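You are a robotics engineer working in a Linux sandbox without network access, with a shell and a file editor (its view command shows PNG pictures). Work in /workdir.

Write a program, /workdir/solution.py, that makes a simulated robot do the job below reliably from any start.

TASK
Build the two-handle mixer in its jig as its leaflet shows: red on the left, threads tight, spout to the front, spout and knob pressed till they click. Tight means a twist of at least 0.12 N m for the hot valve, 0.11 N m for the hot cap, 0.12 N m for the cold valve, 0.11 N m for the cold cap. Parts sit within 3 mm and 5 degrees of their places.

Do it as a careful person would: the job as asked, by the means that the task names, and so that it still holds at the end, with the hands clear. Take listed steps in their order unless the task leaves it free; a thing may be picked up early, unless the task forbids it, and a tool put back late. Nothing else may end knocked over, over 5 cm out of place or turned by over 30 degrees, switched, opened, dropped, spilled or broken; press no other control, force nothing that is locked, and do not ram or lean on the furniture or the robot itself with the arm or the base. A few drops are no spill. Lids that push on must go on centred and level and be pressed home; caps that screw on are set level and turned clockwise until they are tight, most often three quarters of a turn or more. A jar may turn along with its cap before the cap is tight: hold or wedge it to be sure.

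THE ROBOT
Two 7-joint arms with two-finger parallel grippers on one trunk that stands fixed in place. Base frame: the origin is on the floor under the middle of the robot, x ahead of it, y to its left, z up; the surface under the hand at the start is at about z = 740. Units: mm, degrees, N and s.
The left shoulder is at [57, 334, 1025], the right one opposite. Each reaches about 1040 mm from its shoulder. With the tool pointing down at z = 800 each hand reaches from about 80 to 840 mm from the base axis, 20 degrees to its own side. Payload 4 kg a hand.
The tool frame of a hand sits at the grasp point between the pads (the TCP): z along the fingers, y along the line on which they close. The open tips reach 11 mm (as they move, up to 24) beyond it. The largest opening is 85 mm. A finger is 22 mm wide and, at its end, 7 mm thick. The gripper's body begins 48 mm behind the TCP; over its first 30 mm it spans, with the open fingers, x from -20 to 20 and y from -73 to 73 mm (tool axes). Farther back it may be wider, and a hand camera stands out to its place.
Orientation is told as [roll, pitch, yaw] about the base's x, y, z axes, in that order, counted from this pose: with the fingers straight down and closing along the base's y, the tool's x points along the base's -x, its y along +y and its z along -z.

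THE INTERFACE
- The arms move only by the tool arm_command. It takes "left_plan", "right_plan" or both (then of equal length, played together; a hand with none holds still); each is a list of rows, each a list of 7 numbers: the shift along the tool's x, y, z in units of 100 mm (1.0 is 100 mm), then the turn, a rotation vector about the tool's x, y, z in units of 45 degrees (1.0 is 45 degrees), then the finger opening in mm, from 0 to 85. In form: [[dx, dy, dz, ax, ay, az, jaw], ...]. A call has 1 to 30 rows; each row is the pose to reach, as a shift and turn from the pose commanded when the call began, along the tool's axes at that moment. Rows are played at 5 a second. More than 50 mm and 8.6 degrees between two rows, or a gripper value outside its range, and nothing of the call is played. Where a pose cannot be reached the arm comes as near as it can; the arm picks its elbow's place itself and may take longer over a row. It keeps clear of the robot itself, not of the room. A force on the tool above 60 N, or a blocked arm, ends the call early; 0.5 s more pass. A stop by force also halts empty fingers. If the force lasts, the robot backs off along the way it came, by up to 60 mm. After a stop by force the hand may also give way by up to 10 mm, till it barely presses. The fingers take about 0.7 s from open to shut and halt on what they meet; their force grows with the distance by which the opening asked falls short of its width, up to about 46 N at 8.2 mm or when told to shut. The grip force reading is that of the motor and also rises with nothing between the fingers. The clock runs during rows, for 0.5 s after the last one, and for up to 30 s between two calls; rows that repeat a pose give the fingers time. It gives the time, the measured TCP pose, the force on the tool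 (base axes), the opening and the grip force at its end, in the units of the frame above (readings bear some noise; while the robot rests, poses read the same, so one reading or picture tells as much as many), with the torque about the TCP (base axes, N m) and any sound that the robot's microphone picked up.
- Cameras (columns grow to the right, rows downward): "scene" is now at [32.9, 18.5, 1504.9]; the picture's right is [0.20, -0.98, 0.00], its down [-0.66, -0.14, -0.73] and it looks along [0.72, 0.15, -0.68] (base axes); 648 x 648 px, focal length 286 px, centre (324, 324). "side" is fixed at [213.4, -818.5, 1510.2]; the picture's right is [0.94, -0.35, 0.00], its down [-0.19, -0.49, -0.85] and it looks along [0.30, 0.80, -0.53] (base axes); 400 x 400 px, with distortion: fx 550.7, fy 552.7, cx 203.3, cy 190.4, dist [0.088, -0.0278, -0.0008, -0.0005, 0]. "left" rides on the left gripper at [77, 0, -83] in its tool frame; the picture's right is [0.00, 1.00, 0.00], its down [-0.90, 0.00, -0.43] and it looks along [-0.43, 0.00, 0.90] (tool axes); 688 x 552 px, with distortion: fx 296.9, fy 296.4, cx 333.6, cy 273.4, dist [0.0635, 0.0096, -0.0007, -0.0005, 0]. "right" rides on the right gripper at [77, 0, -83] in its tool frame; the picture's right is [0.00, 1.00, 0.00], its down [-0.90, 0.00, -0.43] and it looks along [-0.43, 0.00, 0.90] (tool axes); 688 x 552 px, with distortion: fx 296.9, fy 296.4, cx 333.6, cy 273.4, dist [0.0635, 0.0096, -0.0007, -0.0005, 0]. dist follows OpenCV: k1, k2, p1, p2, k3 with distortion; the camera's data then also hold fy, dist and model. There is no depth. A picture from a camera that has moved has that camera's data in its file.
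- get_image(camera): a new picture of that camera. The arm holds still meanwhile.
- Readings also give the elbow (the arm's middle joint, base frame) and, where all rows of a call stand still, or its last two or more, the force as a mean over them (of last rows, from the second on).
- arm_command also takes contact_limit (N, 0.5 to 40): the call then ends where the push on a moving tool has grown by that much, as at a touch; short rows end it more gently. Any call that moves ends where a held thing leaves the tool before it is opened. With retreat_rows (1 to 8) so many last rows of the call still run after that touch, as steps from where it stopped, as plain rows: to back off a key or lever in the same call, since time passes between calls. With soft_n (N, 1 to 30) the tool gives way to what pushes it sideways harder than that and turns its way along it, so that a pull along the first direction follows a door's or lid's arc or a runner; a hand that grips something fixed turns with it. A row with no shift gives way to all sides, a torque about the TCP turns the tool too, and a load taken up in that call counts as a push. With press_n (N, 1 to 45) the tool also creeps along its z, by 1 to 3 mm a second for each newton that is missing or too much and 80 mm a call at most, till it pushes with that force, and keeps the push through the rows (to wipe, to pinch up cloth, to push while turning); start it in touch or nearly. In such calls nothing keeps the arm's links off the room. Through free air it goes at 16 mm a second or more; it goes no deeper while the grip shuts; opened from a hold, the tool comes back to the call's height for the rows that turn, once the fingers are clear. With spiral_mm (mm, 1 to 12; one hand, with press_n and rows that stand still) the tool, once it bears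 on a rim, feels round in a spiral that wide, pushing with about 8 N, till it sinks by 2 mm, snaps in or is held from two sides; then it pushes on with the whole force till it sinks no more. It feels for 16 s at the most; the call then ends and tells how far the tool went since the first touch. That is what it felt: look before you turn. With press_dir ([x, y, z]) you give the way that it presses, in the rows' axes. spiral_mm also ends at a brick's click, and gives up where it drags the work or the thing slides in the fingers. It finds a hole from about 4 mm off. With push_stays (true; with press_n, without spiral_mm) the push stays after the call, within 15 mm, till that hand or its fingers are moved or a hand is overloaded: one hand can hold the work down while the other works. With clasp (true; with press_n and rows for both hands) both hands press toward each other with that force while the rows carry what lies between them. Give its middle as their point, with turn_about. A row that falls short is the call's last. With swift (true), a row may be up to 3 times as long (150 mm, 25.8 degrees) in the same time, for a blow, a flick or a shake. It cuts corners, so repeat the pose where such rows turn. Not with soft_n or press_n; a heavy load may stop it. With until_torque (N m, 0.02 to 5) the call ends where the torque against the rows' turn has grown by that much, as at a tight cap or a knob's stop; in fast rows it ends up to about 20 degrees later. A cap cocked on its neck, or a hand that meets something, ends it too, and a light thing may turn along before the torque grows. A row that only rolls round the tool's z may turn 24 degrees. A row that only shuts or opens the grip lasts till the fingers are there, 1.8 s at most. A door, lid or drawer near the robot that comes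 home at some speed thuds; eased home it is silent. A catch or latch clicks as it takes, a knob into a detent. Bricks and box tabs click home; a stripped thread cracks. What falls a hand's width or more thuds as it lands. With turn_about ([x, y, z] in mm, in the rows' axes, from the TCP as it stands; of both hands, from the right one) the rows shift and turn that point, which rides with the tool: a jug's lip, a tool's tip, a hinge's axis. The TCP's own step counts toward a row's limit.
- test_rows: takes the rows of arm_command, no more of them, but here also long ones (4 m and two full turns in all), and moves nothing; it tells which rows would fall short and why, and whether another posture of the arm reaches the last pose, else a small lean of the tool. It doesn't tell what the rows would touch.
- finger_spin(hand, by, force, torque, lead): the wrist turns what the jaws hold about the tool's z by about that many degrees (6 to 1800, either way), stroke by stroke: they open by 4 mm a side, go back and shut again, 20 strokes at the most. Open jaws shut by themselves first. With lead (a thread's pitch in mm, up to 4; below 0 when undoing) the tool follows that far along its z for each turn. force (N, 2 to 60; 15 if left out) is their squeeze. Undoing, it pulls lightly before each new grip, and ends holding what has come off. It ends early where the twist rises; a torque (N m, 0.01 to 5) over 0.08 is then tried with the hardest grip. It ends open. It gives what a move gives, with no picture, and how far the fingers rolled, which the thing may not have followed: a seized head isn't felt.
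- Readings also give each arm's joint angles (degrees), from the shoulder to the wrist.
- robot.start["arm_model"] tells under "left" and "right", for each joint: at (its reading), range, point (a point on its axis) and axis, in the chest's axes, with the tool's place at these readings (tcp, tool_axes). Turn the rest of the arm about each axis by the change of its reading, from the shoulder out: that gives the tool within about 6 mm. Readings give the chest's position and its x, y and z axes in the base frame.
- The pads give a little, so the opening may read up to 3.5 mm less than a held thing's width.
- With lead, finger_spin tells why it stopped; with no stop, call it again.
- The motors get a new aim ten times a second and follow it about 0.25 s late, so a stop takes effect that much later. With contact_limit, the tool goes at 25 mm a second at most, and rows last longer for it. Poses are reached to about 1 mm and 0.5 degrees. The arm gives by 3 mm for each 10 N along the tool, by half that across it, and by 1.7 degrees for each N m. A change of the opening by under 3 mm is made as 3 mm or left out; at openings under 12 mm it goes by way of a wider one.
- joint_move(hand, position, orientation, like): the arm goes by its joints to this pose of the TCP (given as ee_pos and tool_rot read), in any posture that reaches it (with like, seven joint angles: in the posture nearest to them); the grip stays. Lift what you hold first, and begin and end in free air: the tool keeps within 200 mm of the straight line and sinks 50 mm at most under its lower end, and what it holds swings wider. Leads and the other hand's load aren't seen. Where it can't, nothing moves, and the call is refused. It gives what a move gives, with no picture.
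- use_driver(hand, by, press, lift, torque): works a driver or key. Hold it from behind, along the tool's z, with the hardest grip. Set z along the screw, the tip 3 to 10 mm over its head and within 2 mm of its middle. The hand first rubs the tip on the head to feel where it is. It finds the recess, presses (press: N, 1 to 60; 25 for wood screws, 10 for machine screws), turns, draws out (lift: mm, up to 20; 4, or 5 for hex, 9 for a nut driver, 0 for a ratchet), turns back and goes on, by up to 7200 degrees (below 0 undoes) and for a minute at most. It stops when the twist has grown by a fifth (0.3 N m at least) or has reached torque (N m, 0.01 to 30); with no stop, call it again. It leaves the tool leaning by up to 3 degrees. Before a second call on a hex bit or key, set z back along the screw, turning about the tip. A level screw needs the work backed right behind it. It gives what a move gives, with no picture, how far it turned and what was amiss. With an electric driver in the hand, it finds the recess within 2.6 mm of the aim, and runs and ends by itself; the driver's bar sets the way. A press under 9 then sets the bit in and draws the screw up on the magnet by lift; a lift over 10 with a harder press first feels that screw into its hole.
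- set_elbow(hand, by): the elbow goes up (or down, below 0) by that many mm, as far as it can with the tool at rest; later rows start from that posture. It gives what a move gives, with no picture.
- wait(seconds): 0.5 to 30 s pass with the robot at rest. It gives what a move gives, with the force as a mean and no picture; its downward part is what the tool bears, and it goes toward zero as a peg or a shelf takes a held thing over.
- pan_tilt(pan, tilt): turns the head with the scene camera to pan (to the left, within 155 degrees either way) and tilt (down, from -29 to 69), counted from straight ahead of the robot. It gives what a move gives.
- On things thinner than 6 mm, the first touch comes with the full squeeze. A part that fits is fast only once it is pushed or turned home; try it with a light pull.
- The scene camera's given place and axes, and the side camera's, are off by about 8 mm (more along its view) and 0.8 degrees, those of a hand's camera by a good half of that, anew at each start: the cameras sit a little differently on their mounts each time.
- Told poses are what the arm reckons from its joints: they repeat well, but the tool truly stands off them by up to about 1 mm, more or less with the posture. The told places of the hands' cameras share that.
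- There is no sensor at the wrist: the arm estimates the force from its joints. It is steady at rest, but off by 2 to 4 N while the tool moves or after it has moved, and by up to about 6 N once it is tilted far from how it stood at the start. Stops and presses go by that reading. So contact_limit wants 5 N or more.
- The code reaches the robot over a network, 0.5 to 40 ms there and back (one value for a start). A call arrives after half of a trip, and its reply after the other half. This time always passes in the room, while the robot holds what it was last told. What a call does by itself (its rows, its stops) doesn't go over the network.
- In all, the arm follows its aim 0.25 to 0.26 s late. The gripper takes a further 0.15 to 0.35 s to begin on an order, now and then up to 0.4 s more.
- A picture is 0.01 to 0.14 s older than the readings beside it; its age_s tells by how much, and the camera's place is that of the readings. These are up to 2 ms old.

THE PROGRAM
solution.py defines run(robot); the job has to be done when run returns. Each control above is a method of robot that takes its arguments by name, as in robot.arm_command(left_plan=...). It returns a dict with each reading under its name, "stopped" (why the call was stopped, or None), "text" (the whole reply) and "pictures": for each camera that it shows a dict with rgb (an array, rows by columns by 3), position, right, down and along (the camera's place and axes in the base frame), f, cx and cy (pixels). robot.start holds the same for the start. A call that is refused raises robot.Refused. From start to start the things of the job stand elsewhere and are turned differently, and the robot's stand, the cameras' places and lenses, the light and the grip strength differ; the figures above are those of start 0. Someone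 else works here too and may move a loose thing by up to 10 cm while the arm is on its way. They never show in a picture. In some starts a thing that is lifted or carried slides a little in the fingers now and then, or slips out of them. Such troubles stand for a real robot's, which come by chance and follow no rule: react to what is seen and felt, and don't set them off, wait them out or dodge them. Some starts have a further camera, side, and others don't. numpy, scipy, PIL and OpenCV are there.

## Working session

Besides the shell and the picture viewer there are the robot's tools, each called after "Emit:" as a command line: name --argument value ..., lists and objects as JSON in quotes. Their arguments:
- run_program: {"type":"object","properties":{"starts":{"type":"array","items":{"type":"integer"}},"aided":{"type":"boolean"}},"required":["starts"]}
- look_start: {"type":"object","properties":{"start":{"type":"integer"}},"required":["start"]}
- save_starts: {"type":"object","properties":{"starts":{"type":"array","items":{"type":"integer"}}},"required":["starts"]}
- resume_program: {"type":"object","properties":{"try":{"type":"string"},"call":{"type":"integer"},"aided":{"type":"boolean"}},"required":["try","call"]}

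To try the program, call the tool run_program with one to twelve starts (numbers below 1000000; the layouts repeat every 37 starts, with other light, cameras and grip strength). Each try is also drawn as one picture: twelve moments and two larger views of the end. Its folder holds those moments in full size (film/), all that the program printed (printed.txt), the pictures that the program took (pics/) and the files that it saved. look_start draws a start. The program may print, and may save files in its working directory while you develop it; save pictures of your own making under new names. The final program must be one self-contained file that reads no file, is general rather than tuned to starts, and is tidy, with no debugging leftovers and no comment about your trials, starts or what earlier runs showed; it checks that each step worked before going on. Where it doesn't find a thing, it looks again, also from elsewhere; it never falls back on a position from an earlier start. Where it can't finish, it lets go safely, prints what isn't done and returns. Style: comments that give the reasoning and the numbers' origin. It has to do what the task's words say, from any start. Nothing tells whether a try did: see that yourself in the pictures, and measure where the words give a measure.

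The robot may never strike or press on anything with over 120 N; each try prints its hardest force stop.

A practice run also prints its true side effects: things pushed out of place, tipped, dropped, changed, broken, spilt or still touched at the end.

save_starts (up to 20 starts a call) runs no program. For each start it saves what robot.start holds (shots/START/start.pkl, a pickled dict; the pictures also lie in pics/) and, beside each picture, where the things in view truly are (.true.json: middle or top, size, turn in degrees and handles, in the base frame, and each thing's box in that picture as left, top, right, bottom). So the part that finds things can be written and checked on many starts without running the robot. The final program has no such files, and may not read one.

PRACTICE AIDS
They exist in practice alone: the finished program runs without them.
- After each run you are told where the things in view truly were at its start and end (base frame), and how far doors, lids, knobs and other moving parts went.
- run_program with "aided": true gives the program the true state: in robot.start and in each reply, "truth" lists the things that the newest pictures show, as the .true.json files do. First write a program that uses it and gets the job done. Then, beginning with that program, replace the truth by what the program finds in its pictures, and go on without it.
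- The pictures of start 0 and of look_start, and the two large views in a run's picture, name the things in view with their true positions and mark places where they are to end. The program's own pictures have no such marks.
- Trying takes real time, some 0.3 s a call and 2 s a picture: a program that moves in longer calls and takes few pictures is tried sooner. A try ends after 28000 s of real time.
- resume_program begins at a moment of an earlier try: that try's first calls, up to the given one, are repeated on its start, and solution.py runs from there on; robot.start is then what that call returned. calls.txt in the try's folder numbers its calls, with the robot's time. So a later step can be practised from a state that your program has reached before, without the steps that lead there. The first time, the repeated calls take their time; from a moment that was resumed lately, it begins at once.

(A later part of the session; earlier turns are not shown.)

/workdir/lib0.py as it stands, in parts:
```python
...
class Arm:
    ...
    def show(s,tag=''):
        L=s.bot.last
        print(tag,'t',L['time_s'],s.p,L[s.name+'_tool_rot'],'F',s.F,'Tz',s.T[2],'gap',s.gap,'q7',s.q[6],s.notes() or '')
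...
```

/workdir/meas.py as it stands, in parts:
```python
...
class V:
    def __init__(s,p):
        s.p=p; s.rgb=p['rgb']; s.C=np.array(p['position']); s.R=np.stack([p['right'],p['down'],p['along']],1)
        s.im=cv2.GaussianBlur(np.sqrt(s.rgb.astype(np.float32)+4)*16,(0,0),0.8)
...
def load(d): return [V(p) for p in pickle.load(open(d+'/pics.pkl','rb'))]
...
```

```bash
cd /workdir; mkdir -p src; cat > src/a_base.py <<'E'
import itertools
from functools import cached_property

import cv2
import numpy as np
from scipy import ndimage

# ------------------------------------------------------------------------------------------
# Geometry. Millimetres and degrees; a pose is a 4 x 4 matrix.
# ------------------------------------------------------------------------------------------
X, Y, Z = np.eye(3)


def unit(v):
    return v / (np.linalg.norm(v, axis=-1, keepdims=True) + 1e-12)


def shifted(x=0.0, y=0.0, z=0.0):
    pose = np.eye(4)
    pose[:3, 3] = x, y, z
    return pose


def turned(axis, degrees=1.0):
    """The turn by the rotation vector axis * degrees."""
    pose = np.eye(4)
    pose[:3, :3] = cv2.Rodrigues(np.radians(np.asarray(axis, float) * degrees))[0]
    return pose


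def turned_about(point, axis, degrees=1.0):
    return shifted(*point) @ turned(axis, degrees) @ shifted(*-np.asarray(point))


def rotation_vector(pose):
    return np.degrees(cv2.Rodrigues(np.ascontiguousarray(pose[:3, :3]))[0].ravel())


def apply(pose, points):
    return np.asarray(points) @ pose[:3, :3].T + pose[:3, 3]


def angle(a, b):
    return np.degrees(np.arctan2(np.linalg.norm(np.cross(a, b)), np.dot(a, b)))


def swing(a, b):
    """The shortest turn that takes direction a to direction b."""
    return turned(unit(np.cross(a, b)), angle(a, b))


def heading(v):
    return np.degrees(np.arctan2(v[1], v[0]))


def wrap(degrees, period=360.0):
    return (degrees + period / 2) % period - period / 2


def tilt(pose):
    return angle(pose[:3, 2], Z)


inv = np.linalg.inv

# ------------------------------------------------------------------------------------------
# Shapes. The sizes were measured in close pictures taken with a calibrated hand camera.
# ------------------------------------------------------------------------------------------
CHROME, BRASS, RED, BLUE, WHITE, WOOD, VAGUE = range(7)  # VAGUE: no edge sharp enough to fit


def lathe(profile, material, place=np.eye(4), facets=36):
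    """Rings of a turned solid. A profile point is (r, z) or (r, z, material from here on);
    r < 0 stands for a hexagon with that distance to its flats."""
    phi = np.arange(facets) * 360.0 / facets
    circle = np.stack([np.cos(np.radians(phi)), np.sin(np.radians(phi)), 0 * phi], 1)
    hexagon = circle / np.cos(np.radians(wrap(phi, 60)))[:, None]
    rings, materials = [], []
    for r, z, *change in profile:
        material = change[0] if change else material
        rings.append(apply(place, (circle * r if r >= 0 else hexagon * -r) + z * Z))
        materials.append(material)
    return rings, materials


def block(depth, width, bottom, top, material, corner=0.0, place=np.eye(4)):
    """Rings of a box, with its upright corners rounded."""
    half = np.array([depth, width]) / 2
    corners = half * [[1, -1], [1, 1], [-1, 1], [-1, -1], [1, -1]]
    line = np.vstack([np.linspace(a, b, int(np.linalg.norm(b - a) / 4), endpoint=False)
                      for a, b in zip(corners, corners[1:])])
    if corner:
        core = np.clip(line, corner - half, half - corner)
        line = core + corner * unit(line - core)
    rings = [apply(place, np.c_[line * scale, np.full(len(line), z)])
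             for scale, z in ((0, bottom), (1, bottom), (1, top), (0, top))]
    return rings, [material] * 4


class Shape:
    """A surface made of sheets of rings: its faces, its possible edges and its voxels."""

    VOXEL = 0.8

    def __init__(self, *sheets):
        faces, edges, self.grids = [], [], []
        for rings, materials in sheets:
            grid, paint = [rings[0]], []
            for a, b, material in zip(rings, rings[1:], materials):
                steps = int(np.ceil(np.linalg.norm(b - a, axis=1).max() / 3))
                grid += list(np.linspace(a, b, steps + 1)[1:])
                paint += [material] * steps
            grid = np.array(grid)
            self.grids.append(grid)
            ahead = np.roll(grid, -1, 1)
            normal = unit(np.cross(ahead[:-1] - grid[1:], ahead[1:] - grid[:-1]))
            paint = np.broadcast_to(np.array(paint)[:, None, None], normal.shape[:2] + (1,))
            middle = (grid[1:] + grid[:-1] + ahead[1:] + ahead[:-1]) / 4
            faces.append(np.dstack([middle, normal, paint]).reshape(-1, 7))
            # Each edge with its ends, its two faces and their materials: round, then along.
            edges.append(np.dstack([grid[1:-1], ahead[1:-1], normal[:-1], normal[1:],
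                                    paint[:-1], paint[1:]]).reshape(-1, 14))
            edges.append(np.dstack([grid[:-1], grid[1:], np.roll(normal, 1, 1), normal,
                                    paint, paint]).reshape(-1, 14))
        faces, edges = np.vstack(faces), np.vstack(edges)
        self.points, self.normals, self.paint = faces[:, :3], faces[:, 3:6], faces[:, 6]
        edges = edges[(edges[:, 12:] != VAGUE).any(1)]
        self.edge_points = (edges[:, :3] + edges[:, 3:6]) / 2
        self.edge_steps = edges[:, 3:6] - edges[:, :3]
        self.edge_faces = edges[:, 6:12].reshape(-1, 2, 3)
        self.creased = ((self.edge_faces.prod(1).sum(1) < np.cos(np.radians(28)))
                        | (edges[:, 12] != edges[:, 13]))
        vertices = np.vstack([grid.reshape(-1, 3) for grid in self.grids])
        self.low, self.high = vertices.min(0), vertices.max(0)
        self.centre = (self.low + self.high) / 2
        self.radius = np.linalg.norm(vertices - self.centre, axis=1).max()
        # One vertex for each 2.5 mm cell is dense enough to test clearances.
        self.cloud = vertices[np.unique(np.round(vertices / 2.5), axis=0, return_index=True)[1]]

    @cached_property
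    def voxels(self):
        solid = np.zeros(((self.high - self.low) / self.VOXEL).astype(int) + 4, bool)
        for grid in self.grids:
            closed = np.concatenate([grid, grid[:, :1]], 1).astype(np.float32)
            dense = cv2.resize(closed, None, fx=8, fy=6).reshape(-1, 3)
            solid[tuple(((dense - self.low) / self.VOXEL + 1.5).astype(int).T)] = True
        return ndimage.binary_fill_holes(solid)

    def hides(self, points, eye):
        """Which of the points (in the shape's frame) this solid hides from the eye."""
        ray = unit(eye - points)
        with np.errstate(divide="ignore", invalid="ignore"):
            ends = np.stack([(self.low - points) / ray, (self.high - points) / ray])
        enter, leave = np.maximum(ends.min(0).max(1), 0.5), ends.max(0).min(1)
        hidden = leave > enter
        if hidden.any():
            steps = np.linspace(enter[hidden], leave[hidden], int(min(self.radius, 40)) + 10)
            cells = (points[hidden] + steps[..., None] * ray[hidden] - self.low) / self.VOXEL + 1.5
            hidden[hidden] = self.voxels[tuple(cells.astype(int).T)].any(1)
        return hidden

    def outline(self, eye):
        """Indices of the edges that show from the eye: creases and the silhouette."""
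        facing = np.einsum("nij,nj->ni", self.edge_faces, eye - self.edge_points) > 0
        drawn = np.flatnonzero((facing[:, 0] != facing[:, 1]) | (facing[:, 0] & self.creased))
        lifted = self.edge_points[drawn] + 1.2 * unit(self.edge_faces[drawn].sum(1))
        return drawn[~self.hides(lifted, eye)]


def valve_shape(colour):
    return Shape(lathe([(0, 0), (8.4, 0), (9, 0.6), (9, 12), (-11, 12), (-11, 22, colour),
                        (-11, 32), (6, 32), (6, 37), (4, 37, BRASS), (4, 56.5), (3, 57),
                        (3, 66.3), (2.3, 67), (0, 67)], BRASS))


def cap_shape(colour):
    return Shape(lathe([(0, 10), (3.3, 10), (3.3, 0), (12, 0), (12, 13), (10.3, 15), (0, 15)],
                       colour))


def handle_shape():
    hub = lathe([(4.3, 1.2), (5.5, 0), (11, 0), (11, 20), (5.5, 20), (4.3, 18.8), (4.3, 1.2)],
                CHROME)
    arm = [(0, 9), (3, 9), (3, 20.3), (5.2, 22.8), (5.2, 26), (2.4, 29), (0, 29)]
    return Shape(hub, *(lathe(arm, CHROME, shifted(z=13) @ turned(Z, spin) @ turned(Y, 90), 16)
                        for spin in (0, 90, 180, 270)))


def spout_shape():
    """Spigot, collar and riser on the z axis; a half circle towards x; the nozzle."""
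    rings, materials = lathe([(0, 0), (8, 0), (9, 1), (9, 25, CHROME), (16, 25), (16, 31),
                              (9, 37), (9, 110)], BRASS, facets=24)
    tube = rings[-1]
    rings += [apply(turned_about((48, 0, 110), Y, bend), tube) for bend in range(6, 181, 6)]
    nozzle, _ = lathe([(9, 120), (10.5, 120), (10.5, 136), (0, 136)], CHROME,
                      turned_about((48, 0, 110), Y, 180), 24)
    rings += nozzle
    return Shape((rings, materials + [CHROME] * (len(rings) - len(materials))))


def tube(x, y, outer, inner, bottom, top, material):
    return lathe([(inner, bottom), (outer, bottom), (outer, top), (inner, top), (inner, bottom)],
                 material, shifted(x, y))


# The work frame lies on the board's top, under the spout's hub; x points to the back.
BOARD_LOW, BOARD_HIGH = np.array([-120.0, -340.0]), np.array([200.0, 340.0])
BOARD_THICKNESS = 10.0
PORT_Y, PORT_TOP, PLATE_TOP, HUB_TOP = 51.0, 70.0, 56.0, 86.0
GUIDE_X, GUIDE_TOP = 35.0, 68.0
ROD_STAND, SPOUT_STAND = (130.0, -150.0), (140.0, 140.0)


def fixture_shapes():
    """What is fixed to the board: the body in its jig, and the parts' wooden holders."""
    def socket(x, y, outer, mouth, bore, bottom, top, material):
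        return lathe([(0, bottom), (outer, bottom), (outer, top, material), (mouth, top, VAGUE),
                      (bore, top - mouth + bore), (bore, bottom + 1), (0, bottom + 1)],
                     VAGUE, shifted(x, y))

    body = Shape(block(54, 160, 36, PLATE_TOP, VAGUE, corner=14),
                 block(56, 164, 0, 36, VAGUE),
                 socket(0, PORT_Y, 14.5, 10.6, 9.5, PLATE_TOP, PORT_TOP, BRASS),
                 socket(0, -PORT_Y, 14.5, 10.6, 9.5, PLATE_TOP, PORT_TOP, BRASS),
                 socket(0, 0, 16, 10.7, 9.5, PLATE_TOP, HUB_TOP, CHROME),
                 socket(GUIDE_X, 0, 7.5, 4.2, 3, 38, GUIDE_TOP, CHROME))
    holders = [tube(-65, 140, 17, 9.5, 0, 13, WOOD), tube(-65, -140, 17, 9.5, 0, 13, WOOD),
               tube(*ROD_STAND, 10, 3, 0, 24, WOOD), tube(*SPOUT_STAND, 17, 9.5, 0, 24, WOOD),
               tube(25, 160, 3.5, 0.1, 0, 12, VAGUE), tube(25, -160, 3.5, 0.1, 0, 12, VAGUE)]
    return [body] + [Shape(holder) for holder in holders]


SHAPES = {
    "hot valve": valve_shape(RED),
    "cold valve": valve_shape(BLUE),
    "shroud": Shape(lathe([(19.5, 0), (21.5, 0), (19, 33), (16, 38), (7, 38), (7, 36), (15, 36),
                           (17, 32), (19.5, 0)], CHROME)),
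    "handle": handle_shape(),
    "hot cap": cap_shape(RED),
    "cold cap": cap_shape(BLUE),
    "rod": Shape(lathe([(0, 0), (2.5, 0), (2.5, 82), (5, 82), (5, 85), (2.5, 85), (2.5, 94),
                        (1.5, 95), (0, 95)], CHROME, facets=20)),
    "knob": Shape(lathe([(0, 10), (2.8, 10), (2.8, 0), (7.5, 0), (7.5, 15.5), (4, 20), (0, 20)],
                        WHITE, facets=24)),
    "ring": Shape(lathe([(16.8, 1), (17.8, 0), (21, 0), (21, 16), (17.8, 16), (16.8, 15),
                         (16.8, 1)], CHROME, facets=48)),
    "spout": spout_shape(),
}
FIXTURES = fixture_shapes()


class Thing:
    """A shape at a pose in the base frame."""

    def __init__(self, kind, pose, shape=None):
        self.kind, self.pose, self.shape = kind, pose, shape or SHAPES[kind]

    def at(self, pose):
        return Thing(self.kind, pose, self.shape)

    @property
    def centre(self):
        return apply(self.pose, self.shape.centre)

    @property
    def cloud(self):
        return apply(self.pose, self.shape.cloud)


# ------------------------------------------------------------------------------------------
# The hand, in its tool frame, as measured in pictures taken by the other hand.
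# ------------------------------------------------------------------------------------------
CAMERA_IN_TOOL = np.array([77.0, 0.0, -83.0])
PAD_HALF_WIDTH, PAD_LENGTH = 11.0, 37.0


def tip_reach(opening):
    """How far the tips stand beyond the TCP: the fingers swing on 57 mm links, which gives
    the stated 11 mm when open and 24 mm when nearly shut."""
    return np.sqrt(57.15 ** 2 - (opening / 2 - 5.4) ** 2) - 32.5


def hand_boxes(opening):
    """The hand as boxes [low, high] for y >= 0; the other half is their mirror image."""
    y, tip = opening / 2, tip_reach(opening)
    return np.array([
        [(-11, y, tip - 38), (11, y + 7, tip)],                     # pad
        [(-9, y + 7, tip - 38), (9, y + 14.5, tip - 6)],            # finger behind the pad
        [(-14, y + 1, tip - 54), (14, y + 31, tip - 38)],           # knuckle
        [(-18, y * 0.7, -48), (18, min(y + 43, 76), tip - 54)],     # links
        [(-20, 0, -100), (20, min(y + 56, 76), -48)],               # palm
        [(-42, 0, -350), (42, 42, -98)],                            # wrist
        [(-56, 0, -120), (-30, 20, -83)],                           # plug
        [(30, 0, -128), (98, 14, -83)],                             # camera and its bracket
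        [(30, 0, -168), (80, 47, -136)],                            # the arm's sensor head
    ], float)


def both_halves(boxes):
    mirrored = boxes.copy()
    mirrored[:, :, 1] = -boxes[:, ::-1, 1]
    return np.concatenate([boxes, mirrored])
E
cat > src/b_vision.py <<'E'


# ------------------------------------------------------------------------------------------
# Vision. Chrome mirrors whatever is near, so things are known by their edges: a shape is laid
# over several pictures at once, and colour only tells the painted parts from each other.
# ------------------------------------------------------------------------------------------
DIRECTIONS = 8  # edge directions that the search tells apart


class View:
    """A picture from a hand's camera."""

    def __init__(self, picture, arm):
        self.arm, self.tool, self.opening = arm, arm.pose, arm.gap
        self.rgb = np.ascontiguousarray(picture["rgb"])
        self.size = np.array(self.rgb.shape[1::-1])
        self.focal = np.array([picture["f"], picture.get("fy", picture["f"])])
        self.middle = np.array([picture["cx"], picture["cy"]])
        self.distortion = picture.get("dist", np.zeros(5))
        self.told = shifted(*picture["position"])
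        self.told[:3, :3] = np.stack([picture[axis] for axis in ("right", "down", "along")], 1)

    @property
    def camera(self):
        return self.told @ self.arm.mount

    def pixels(self, points):
        """Where points given in the camera's frame show."""
        k1, k2, p1, p2, _ = self.distortion
        depth = np.maximum(points[..., 2], 1.0)
        x, y = np.clip(points[..., 0] / depth, -3, 3), np.clip(points[..., 1] / depth, -3, 3)
        r2 = x * x + y * y
        grow = 1 + k1 * r2 + k2 * r2 * r2
        return self.middle + self.focal * np.stack(
            [x * grow + 2 * p1 * x * y + p2 * (r2 + 2 * x * x),
             y * grow + 2 * p2 * x * y + p1 * (r2 + 2 * y * y)], -1)

    def project(self, points):
        return self.pixels(apply(inv(self.camera), points))

    def shows(self, points, margin=None):
        """Which points lie in the picture and not behind the hand."""
        uv = self.project(points)
        inside = ((uv > 6) & (uv < self.size - 7)).all(-1)
        to_tool = inv(self.tool)
        eye = apply(to_tool, self.camera[:3, 3])
        rays = apply(to_tool, points) - eye + 1e-9
        margin = self.arm.mount_doubt if margin is None else margin
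        for low, high in both_halves(hand_boxes(self.opening)[:5]):
            ends = np.stack([(low - margin - eye) / rays, (high + margin - eye) / rays])
            enter, leave = ends.min(0).max(-1), ends.max(0).min(-1)
            inside &= ~((enter < leave) & (enter < 1) & (leave > 0))
        return inside

    @cached_property
    def image(self):
        """The square root evens out the contrast between shadow and light."""
        return cv2.GaussianBlur(16 * np.sqrt(self.rgb.astype(np.float32) + 4), (0, 0), 0.8)

    @cached_property
    def gradient(self):
        """Size and direction of the colour gradient."""
        smooth = cv2.GaussianBlur(self.image, (0, 0), 0.6)
        gx, gy = (cv2.Sobel(smooth, -1, *order) / 8 for order in ((1, 0), (0, 1)))
        xx, yy, xy = (gx * gx).sum(2), (gy * gy).sum(2), (gx * gy).sum(2)
        size = np.sqrt((xx + yy + np.hypot(xx - yy, 2 * xy)) / 2)
        return size, np.arctan2(2 * xy, xx - yy) / 2

    @cached_property
    def grain(self):
        """Most of a picture is bare board or table, so the median gradient is its noise."""
        return max(float(np.median(self.gradient[0][:self.size[1] // 2])), 0.6)

    @cached_property
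    def edges(self):
        """Thin edges, from 0 (grain, soft shadows) to 1 (sharp and clear)."""
        size, direction = self.gradient
        u, v = np.meshgrid(*(np.arange(n, dtype=np.float32) for n in self.size))
        du, dv = np.cos(direction), np.sin(direction)
        beside = {k: cv2.remap(size, u + k * du, v + k * dv, cv2.INTER_LINEAR)
                  for k in (-3, -1, 1, 3)}
        height = (size - np.minimum(beside[-3], beside[3])) / self.grain
        crest = (size >= beside[-1]) & (size > beside[1])
        return (crest * np.clip((height - 1.5) / 3, 0, 1)).astype(np.float32)

    def edge_maps(self, slack):
        """For each direction, how near (slack, in pixels) an edge of about that direction is."""
        reach = np.arange(-int(2 * slack), int(2 * slack) + 1)
        maps = []
        for k in range(DIRECTIONS):
            agree = np.cos(self.gradient[1] - k * np.pi / DIRECTIONS) ** 2
            found = self.edges * np.clip((agree - 0.72) / 0.2, 0, 1)
            for axis in (0, 1):
                found = np.max([np.roll(found, d, axis) * np.exp(-0.5 * (d / slack) ** 2)
                                for d in reach], 0)
            maps.append(255 * found)
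        return np.array(maps, np.uint8)

    @cached_property
    def coarse_maps(self):
        return self.edge_maps(1.8)

    @cached_property
    def colours(self):
        """Each pixel's material as far as its colour tells. The limits are wide of the board
        (blue to red about 1.7), of the grey table and of the cameras' colour casts."""
        r, g, b = cv2.split(cv2.GaussianBlur(self.rgb, (0, 0), 0.8).astype(np.float32) + 3)
        colours = np.full(r.shape, CHROME, np.uint8)
        colours[(b > 0.72 * r) & (b < 1.2 * r) & (g > 45)] = WHITE
        colours[(r > 1.6 * b) & (g > 1.2 * b)] = BRASS
        colours[(r > 1.6 * g) & (r > 1.5 * b) & (g < 1.45 * b)] = RED
        colours[(b > 2.3 * r) & (b > 1.55 * g)] = BLUE
        return colours

    def sample(self, image, uv):
        u, v = np.clip(np.round(uv), 0, self.size - 1).astype(int).T
        return image[v.T, u.T]

    def hidden(self, points, others):
        eye = self.camera[:3, 3]
        hidden = ~self.shows(points)
        for other in others:
            local = inv(other.pose)
            hidden |= other.shape.hides(apply(local, points + 1.5 * unit(eye - points)),
                                        apply(local, eye))
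        return hidden

    def outline(self, thing, others=()):
        """The thing's visible edge points (in its own frame), their pixels, the edges' normals
        in the picture, and their lengths in pixels."""
        shape = thing.shape
        drawn = shape.outline(apply(inv(thing.pose), self.camera[:3, 3]))
        drawn = drawn[~self.hidden(apply(thing.pose, shape.edge_points[drawn]), others)]
        points = shape.edge_points[drawn]
        to_camera = inv(self.camera) @ thing.pose
        uv = self.pixels(apply(to_camera, points))
        step = 2 * (self.pixels(apply(to_camera, points + shape.edge_steps[drawn] / 2)) - uv)
        return points, uv, unit(step[:, ::-1] * [-1, 1]), np.linalg.norm(step, axis=1)

    def nearest_edges(self, uv, normals, reach):
        """For each pixel the offset along its normal to the likeliest edge within reach, and
        how clear (0 to 1) that edge is."""
        offsets = np.arange(-reach - 3, reach + 3.01, 0.5)
        lines = uv[:, None] + offsets[:, None] * normals[:, None]
        along = (normals[:, ::-1] * [-1, 1])[:, None]
        rows = [cv2.remap(self.image, (lines + k * along).astype(np.float32), None,
                          cv2.INTER_CUBIC, borderMode=cv2.BORDER_REPLICATE) for k in (-1.5, 0, 1.5)]
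        profile = sum(rows) / 3
        slope = np.linalg.norm(profile[:, 2:] - profile[:, :-2], axis=2)
        sideways = np.linalg.norm(rows[2] - rows[0], axis=2)[:, 5:-5] / 3
        left, mid, right = slope[:, 3:-5], slope[:, 4:-4], slope[:, 5:-3]
        height = (mid - np.minimum(slope[:, :-8], slope[:, 8:])) / self.grain
        clear = (np.clip((height - 1.0) / 3, 0, 1) * (mid >= left) * (mid > right)
                 * np.clip(2 - 3.5 * sideways / (mid + 1e-6), 0, 1))
        offsets = offsets[5:-5] + 0.25 * (left - right) / np.minimum(left - 2 * mid + right, -1e-6)
        pick = np.argmax(clear * mid ** 0.3 * np.exp(-np.minimum((offsets / reach) ** 2, 9)), 1)
        index = np.arange(len(uv))
        return offsets[index, pick], clear[index, pick]


def solve(things, views, to_camera, spread, reaches, others=(), update=None):
    """Edge fit of parameters x, which start at 0 with the given prior spread.
    to_camera(x, thing, view) is the thing's pose in the camera's frame. Each round looks for
    edges within a shorter reach; update(x) returns the things as x places them."""
    spread = np.asarray(spread, float)
    x = np.zeros(len(spread))
    for reach in reaches:
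        pairs = []
        for thing, placed in zip(things, update(x)):
            for view in views:
                points, uv, normals, length = view.outline(placed, others)
                if len(points):
                    offset, clear = view.nearest_edges(uv, normals, reach)
                    pairs.append((thing, view, points, uv + offset[:, None] * normals, normals,
                                  clear * np.minimum(length, 5) / 5))
        if not pairs:
            break

        def misses(x):
            return np.concatenate([
                ((view.pixels(apply(to_camera(x, thing, view), points)) - edge) * normals).sum(1)
                for thing, view, points, edge, normals, _ in pairs])

        trust = np.concatenate([pair[-1] for pair in pairs])
        miss = misses(x)
        slopes = np.stack([(misses(x + 0.01 * e) - miss) / 0.01 for e in np.eye(len(x))], 1)
        step = np.zeros(len(x))
        for _ in range(6):  # reweighted least squares: stray edges lose their say
            weight = trust / (1 + ((miss + slopes @ step) / (0.3 * reach)) ** 2)
            step = -np.linalg.solve(slopes.T * weight @ slopes + np.diag(spread ** -2),
                                    slopes.T @ (weight * miss) + x / spread ** 2)
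        x = x + step
    update(x)
    return x


def refine(thing, views, others=(), spread=(5, 5, 5, 10, 10, 10), reaches=(4, 3, 2, 1.5, 1.5),
           axes=np.eye(4)):
    """The thing moved to where it fits the pictures best. spread is how far it may be off,
    along and about the given axes through its centre."""
    pivot = axes.copy()
    pivot[:3, 3] = thing.centre
    rest = inv(pivot) @ thing.pose
    to_view = {view: inv(view.camera) for view in views}

    def pose(x):
        return pivot @ shifted(*x[:3]) @ turned(x[3:]) @ rest

    x = solve([thing], views, lambda x, _, view: to_view[view] @ pose(x), spread, reaches,
              others, lambda x: [thing.at(pose(x))])
    return thing.at(pose(x))


def agreement(thing, views, others=()):
    """The share of the thing's outline that has an edge under it, and that outline's length."""
    found = total = 0.0
    for view in views:
        points, uv, normals, length = view.outline(thing, others)
        if len(points):
            offset, clear = view.nearest_edges(uv, normals, 2.0)
            found += length @ (clear * np.exp(-np.minimum((offset / 1.3) ** 2, 9)))
            total += length.sum()
    return found / max(total, 1.0), total
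E
cat > dev.py <<'E'
import pickle,glob,json,sys,time
for f in sorted(glob.glob('/workdir/src/[a-d]_*.py')): exec(compile(open(f).read(),f,'exec'))
np.set_printoptions(precision=2,suppress=True,linewidth=170,legacy='1.25')
class FakeArm:
    def __init__(s,cal=None):
        s.mount=np.eye(4) if cal is None else shifted(*cal[:3])@turned(cal[3:6]); s.mount_doubt=2.
def loadviews(path,arms):
    out=[]
    for p in pickle.load(open(path,'rb')):
        a=arms[p['hand']]; T=shifted(*p['tp']); T[:3,:3]=p['tR']; a.pose=T; a.gap=p['gap']
        v=View(p,a); v.p=p; out.append(v)
    return out
def overlay(v,things,sc=3,half=None,others=(),centre=None,col=(0,255,0)):
    c=v.project(things[0].centre if centre is None else centre)
    if half is None: half=int(things[0].shape.radius*297/np.linalg.norm(things[0].centre-v.camera[:3,3])*1.15)+6
    if sc>20: sc=sc/(2*half)
    M=np.array([[-sc,0,sc*(c[0]+half)],[0,-sc,sc*(c[1]+half)]]); n=int(round(2*half*sc))
    im=cv2.warpAffine(v.rgb,M,(n,n),flags=cv2.INTER_CUBIC)
    for t in things:
        P,uv,nr,L=v.outline(t,[o for o in others if o is not t])
        for q in uv@M[:,:2].T+M[:,2]: cv2.circle(im,(int(q[0]*16),int(q[1]*16)),12,col,-1,cv2.LINE_AA,4)
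    return im
def sheet(ims,fn='/workdir/v/a.png',W=1600):
    x=y=h=w=0; pos=[]
    for im in ims:
        if x and x+im.shape[1]>W: x=0;y+=h;h=0
        pos.append((x,y)); x+=im.shape[1]; h=max(h,im.shape[0]); w=max(w,x)
    o=np.zeros((y+h,w,3),np.uint8)
    for im,(a,b) in zip(ims,pos): o[b:b+im.shape[0],a:a+im.shape[1]]=im
    cv2.imwrite(fn,o[...,::-1])
def label(im,s):
    for i,l in enumerate(str(s).split('\n')): cv2.putText(im,l,(2,12+13*i),0,0.42,(255,255,0),1,cv2.LINE_AA)
    return im
E
cat > t4.py <<'E'
exec(open('dev.py').read())
arms={'right':FakeArm(np.r_[-1.2,0.87,-1.51,0.66,0.1,-0.41]),'left':FakeArm(np.r_[0.07,0.49,4.03,-0.5,0.3,-0.52])}
V=loadviews('runs/004_start0/pics.pkl',arms); W=loadviews('runs/013_start0/pics.pkl',arms)
ims=[]
def go(kind,pose,vs,show):
    t0=time.time(); t=refine(Thing(kind,pose),vs); print(kind,t.centre,round(tilt(t.pose),1),np.round(agreement(t,vs),2),round(time.time()-t0,2))
    for v in show: ims.append(overlay(v,[t],400))
go('cold valve',shifted(585,10,751)@turned(Z,90),V[0:3],V[:1])
go('shroud',shifted(585,-65,750),V[3:5],V[3:4])
go('handle',shifted(675,-10,750),[V[5],V[6],V[0]],[V[5],V[0]])
go('knob',shifted(680,-110,750),[V[7],V[3]],[V[7]])
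go('cold cap',shifted(585,-140,750),[V[8]],[V[8]])
go('ring',shifted(737,458,750),[V[12]],[V[12]])
go('spout',shifted(790,290,750)@turned(Z,90)@turned(Y,3),[W[1],W[2]],[W[2]])
sheet(ims)
E
python3 t4.py
```

```text
cold valve [585.18   9.85 783.88] 0.6 [   0.55 2866.99] 0.14
shroud [584.66 -65.07 769.3 ] 0.8 [   0.67 2581.65] 0.08
handle [674.88  -9.77 759.95] 0.9 [   0.43 3219.01] 0.11
knob [ 680.32 -109.9   759.65] 1.1 [  0.83 460.7 ] 0.04
cold cap [ 584.63 -140.37  757.82] 1.1 [  0.82 447.69] 0.04
ring [737.49 457.8  759.11] 0.4 [   0.66 1684.73] 0.04
spout [790.69 338.71 830.61] 3.2 [   0.43 1606.07] 0.13
```

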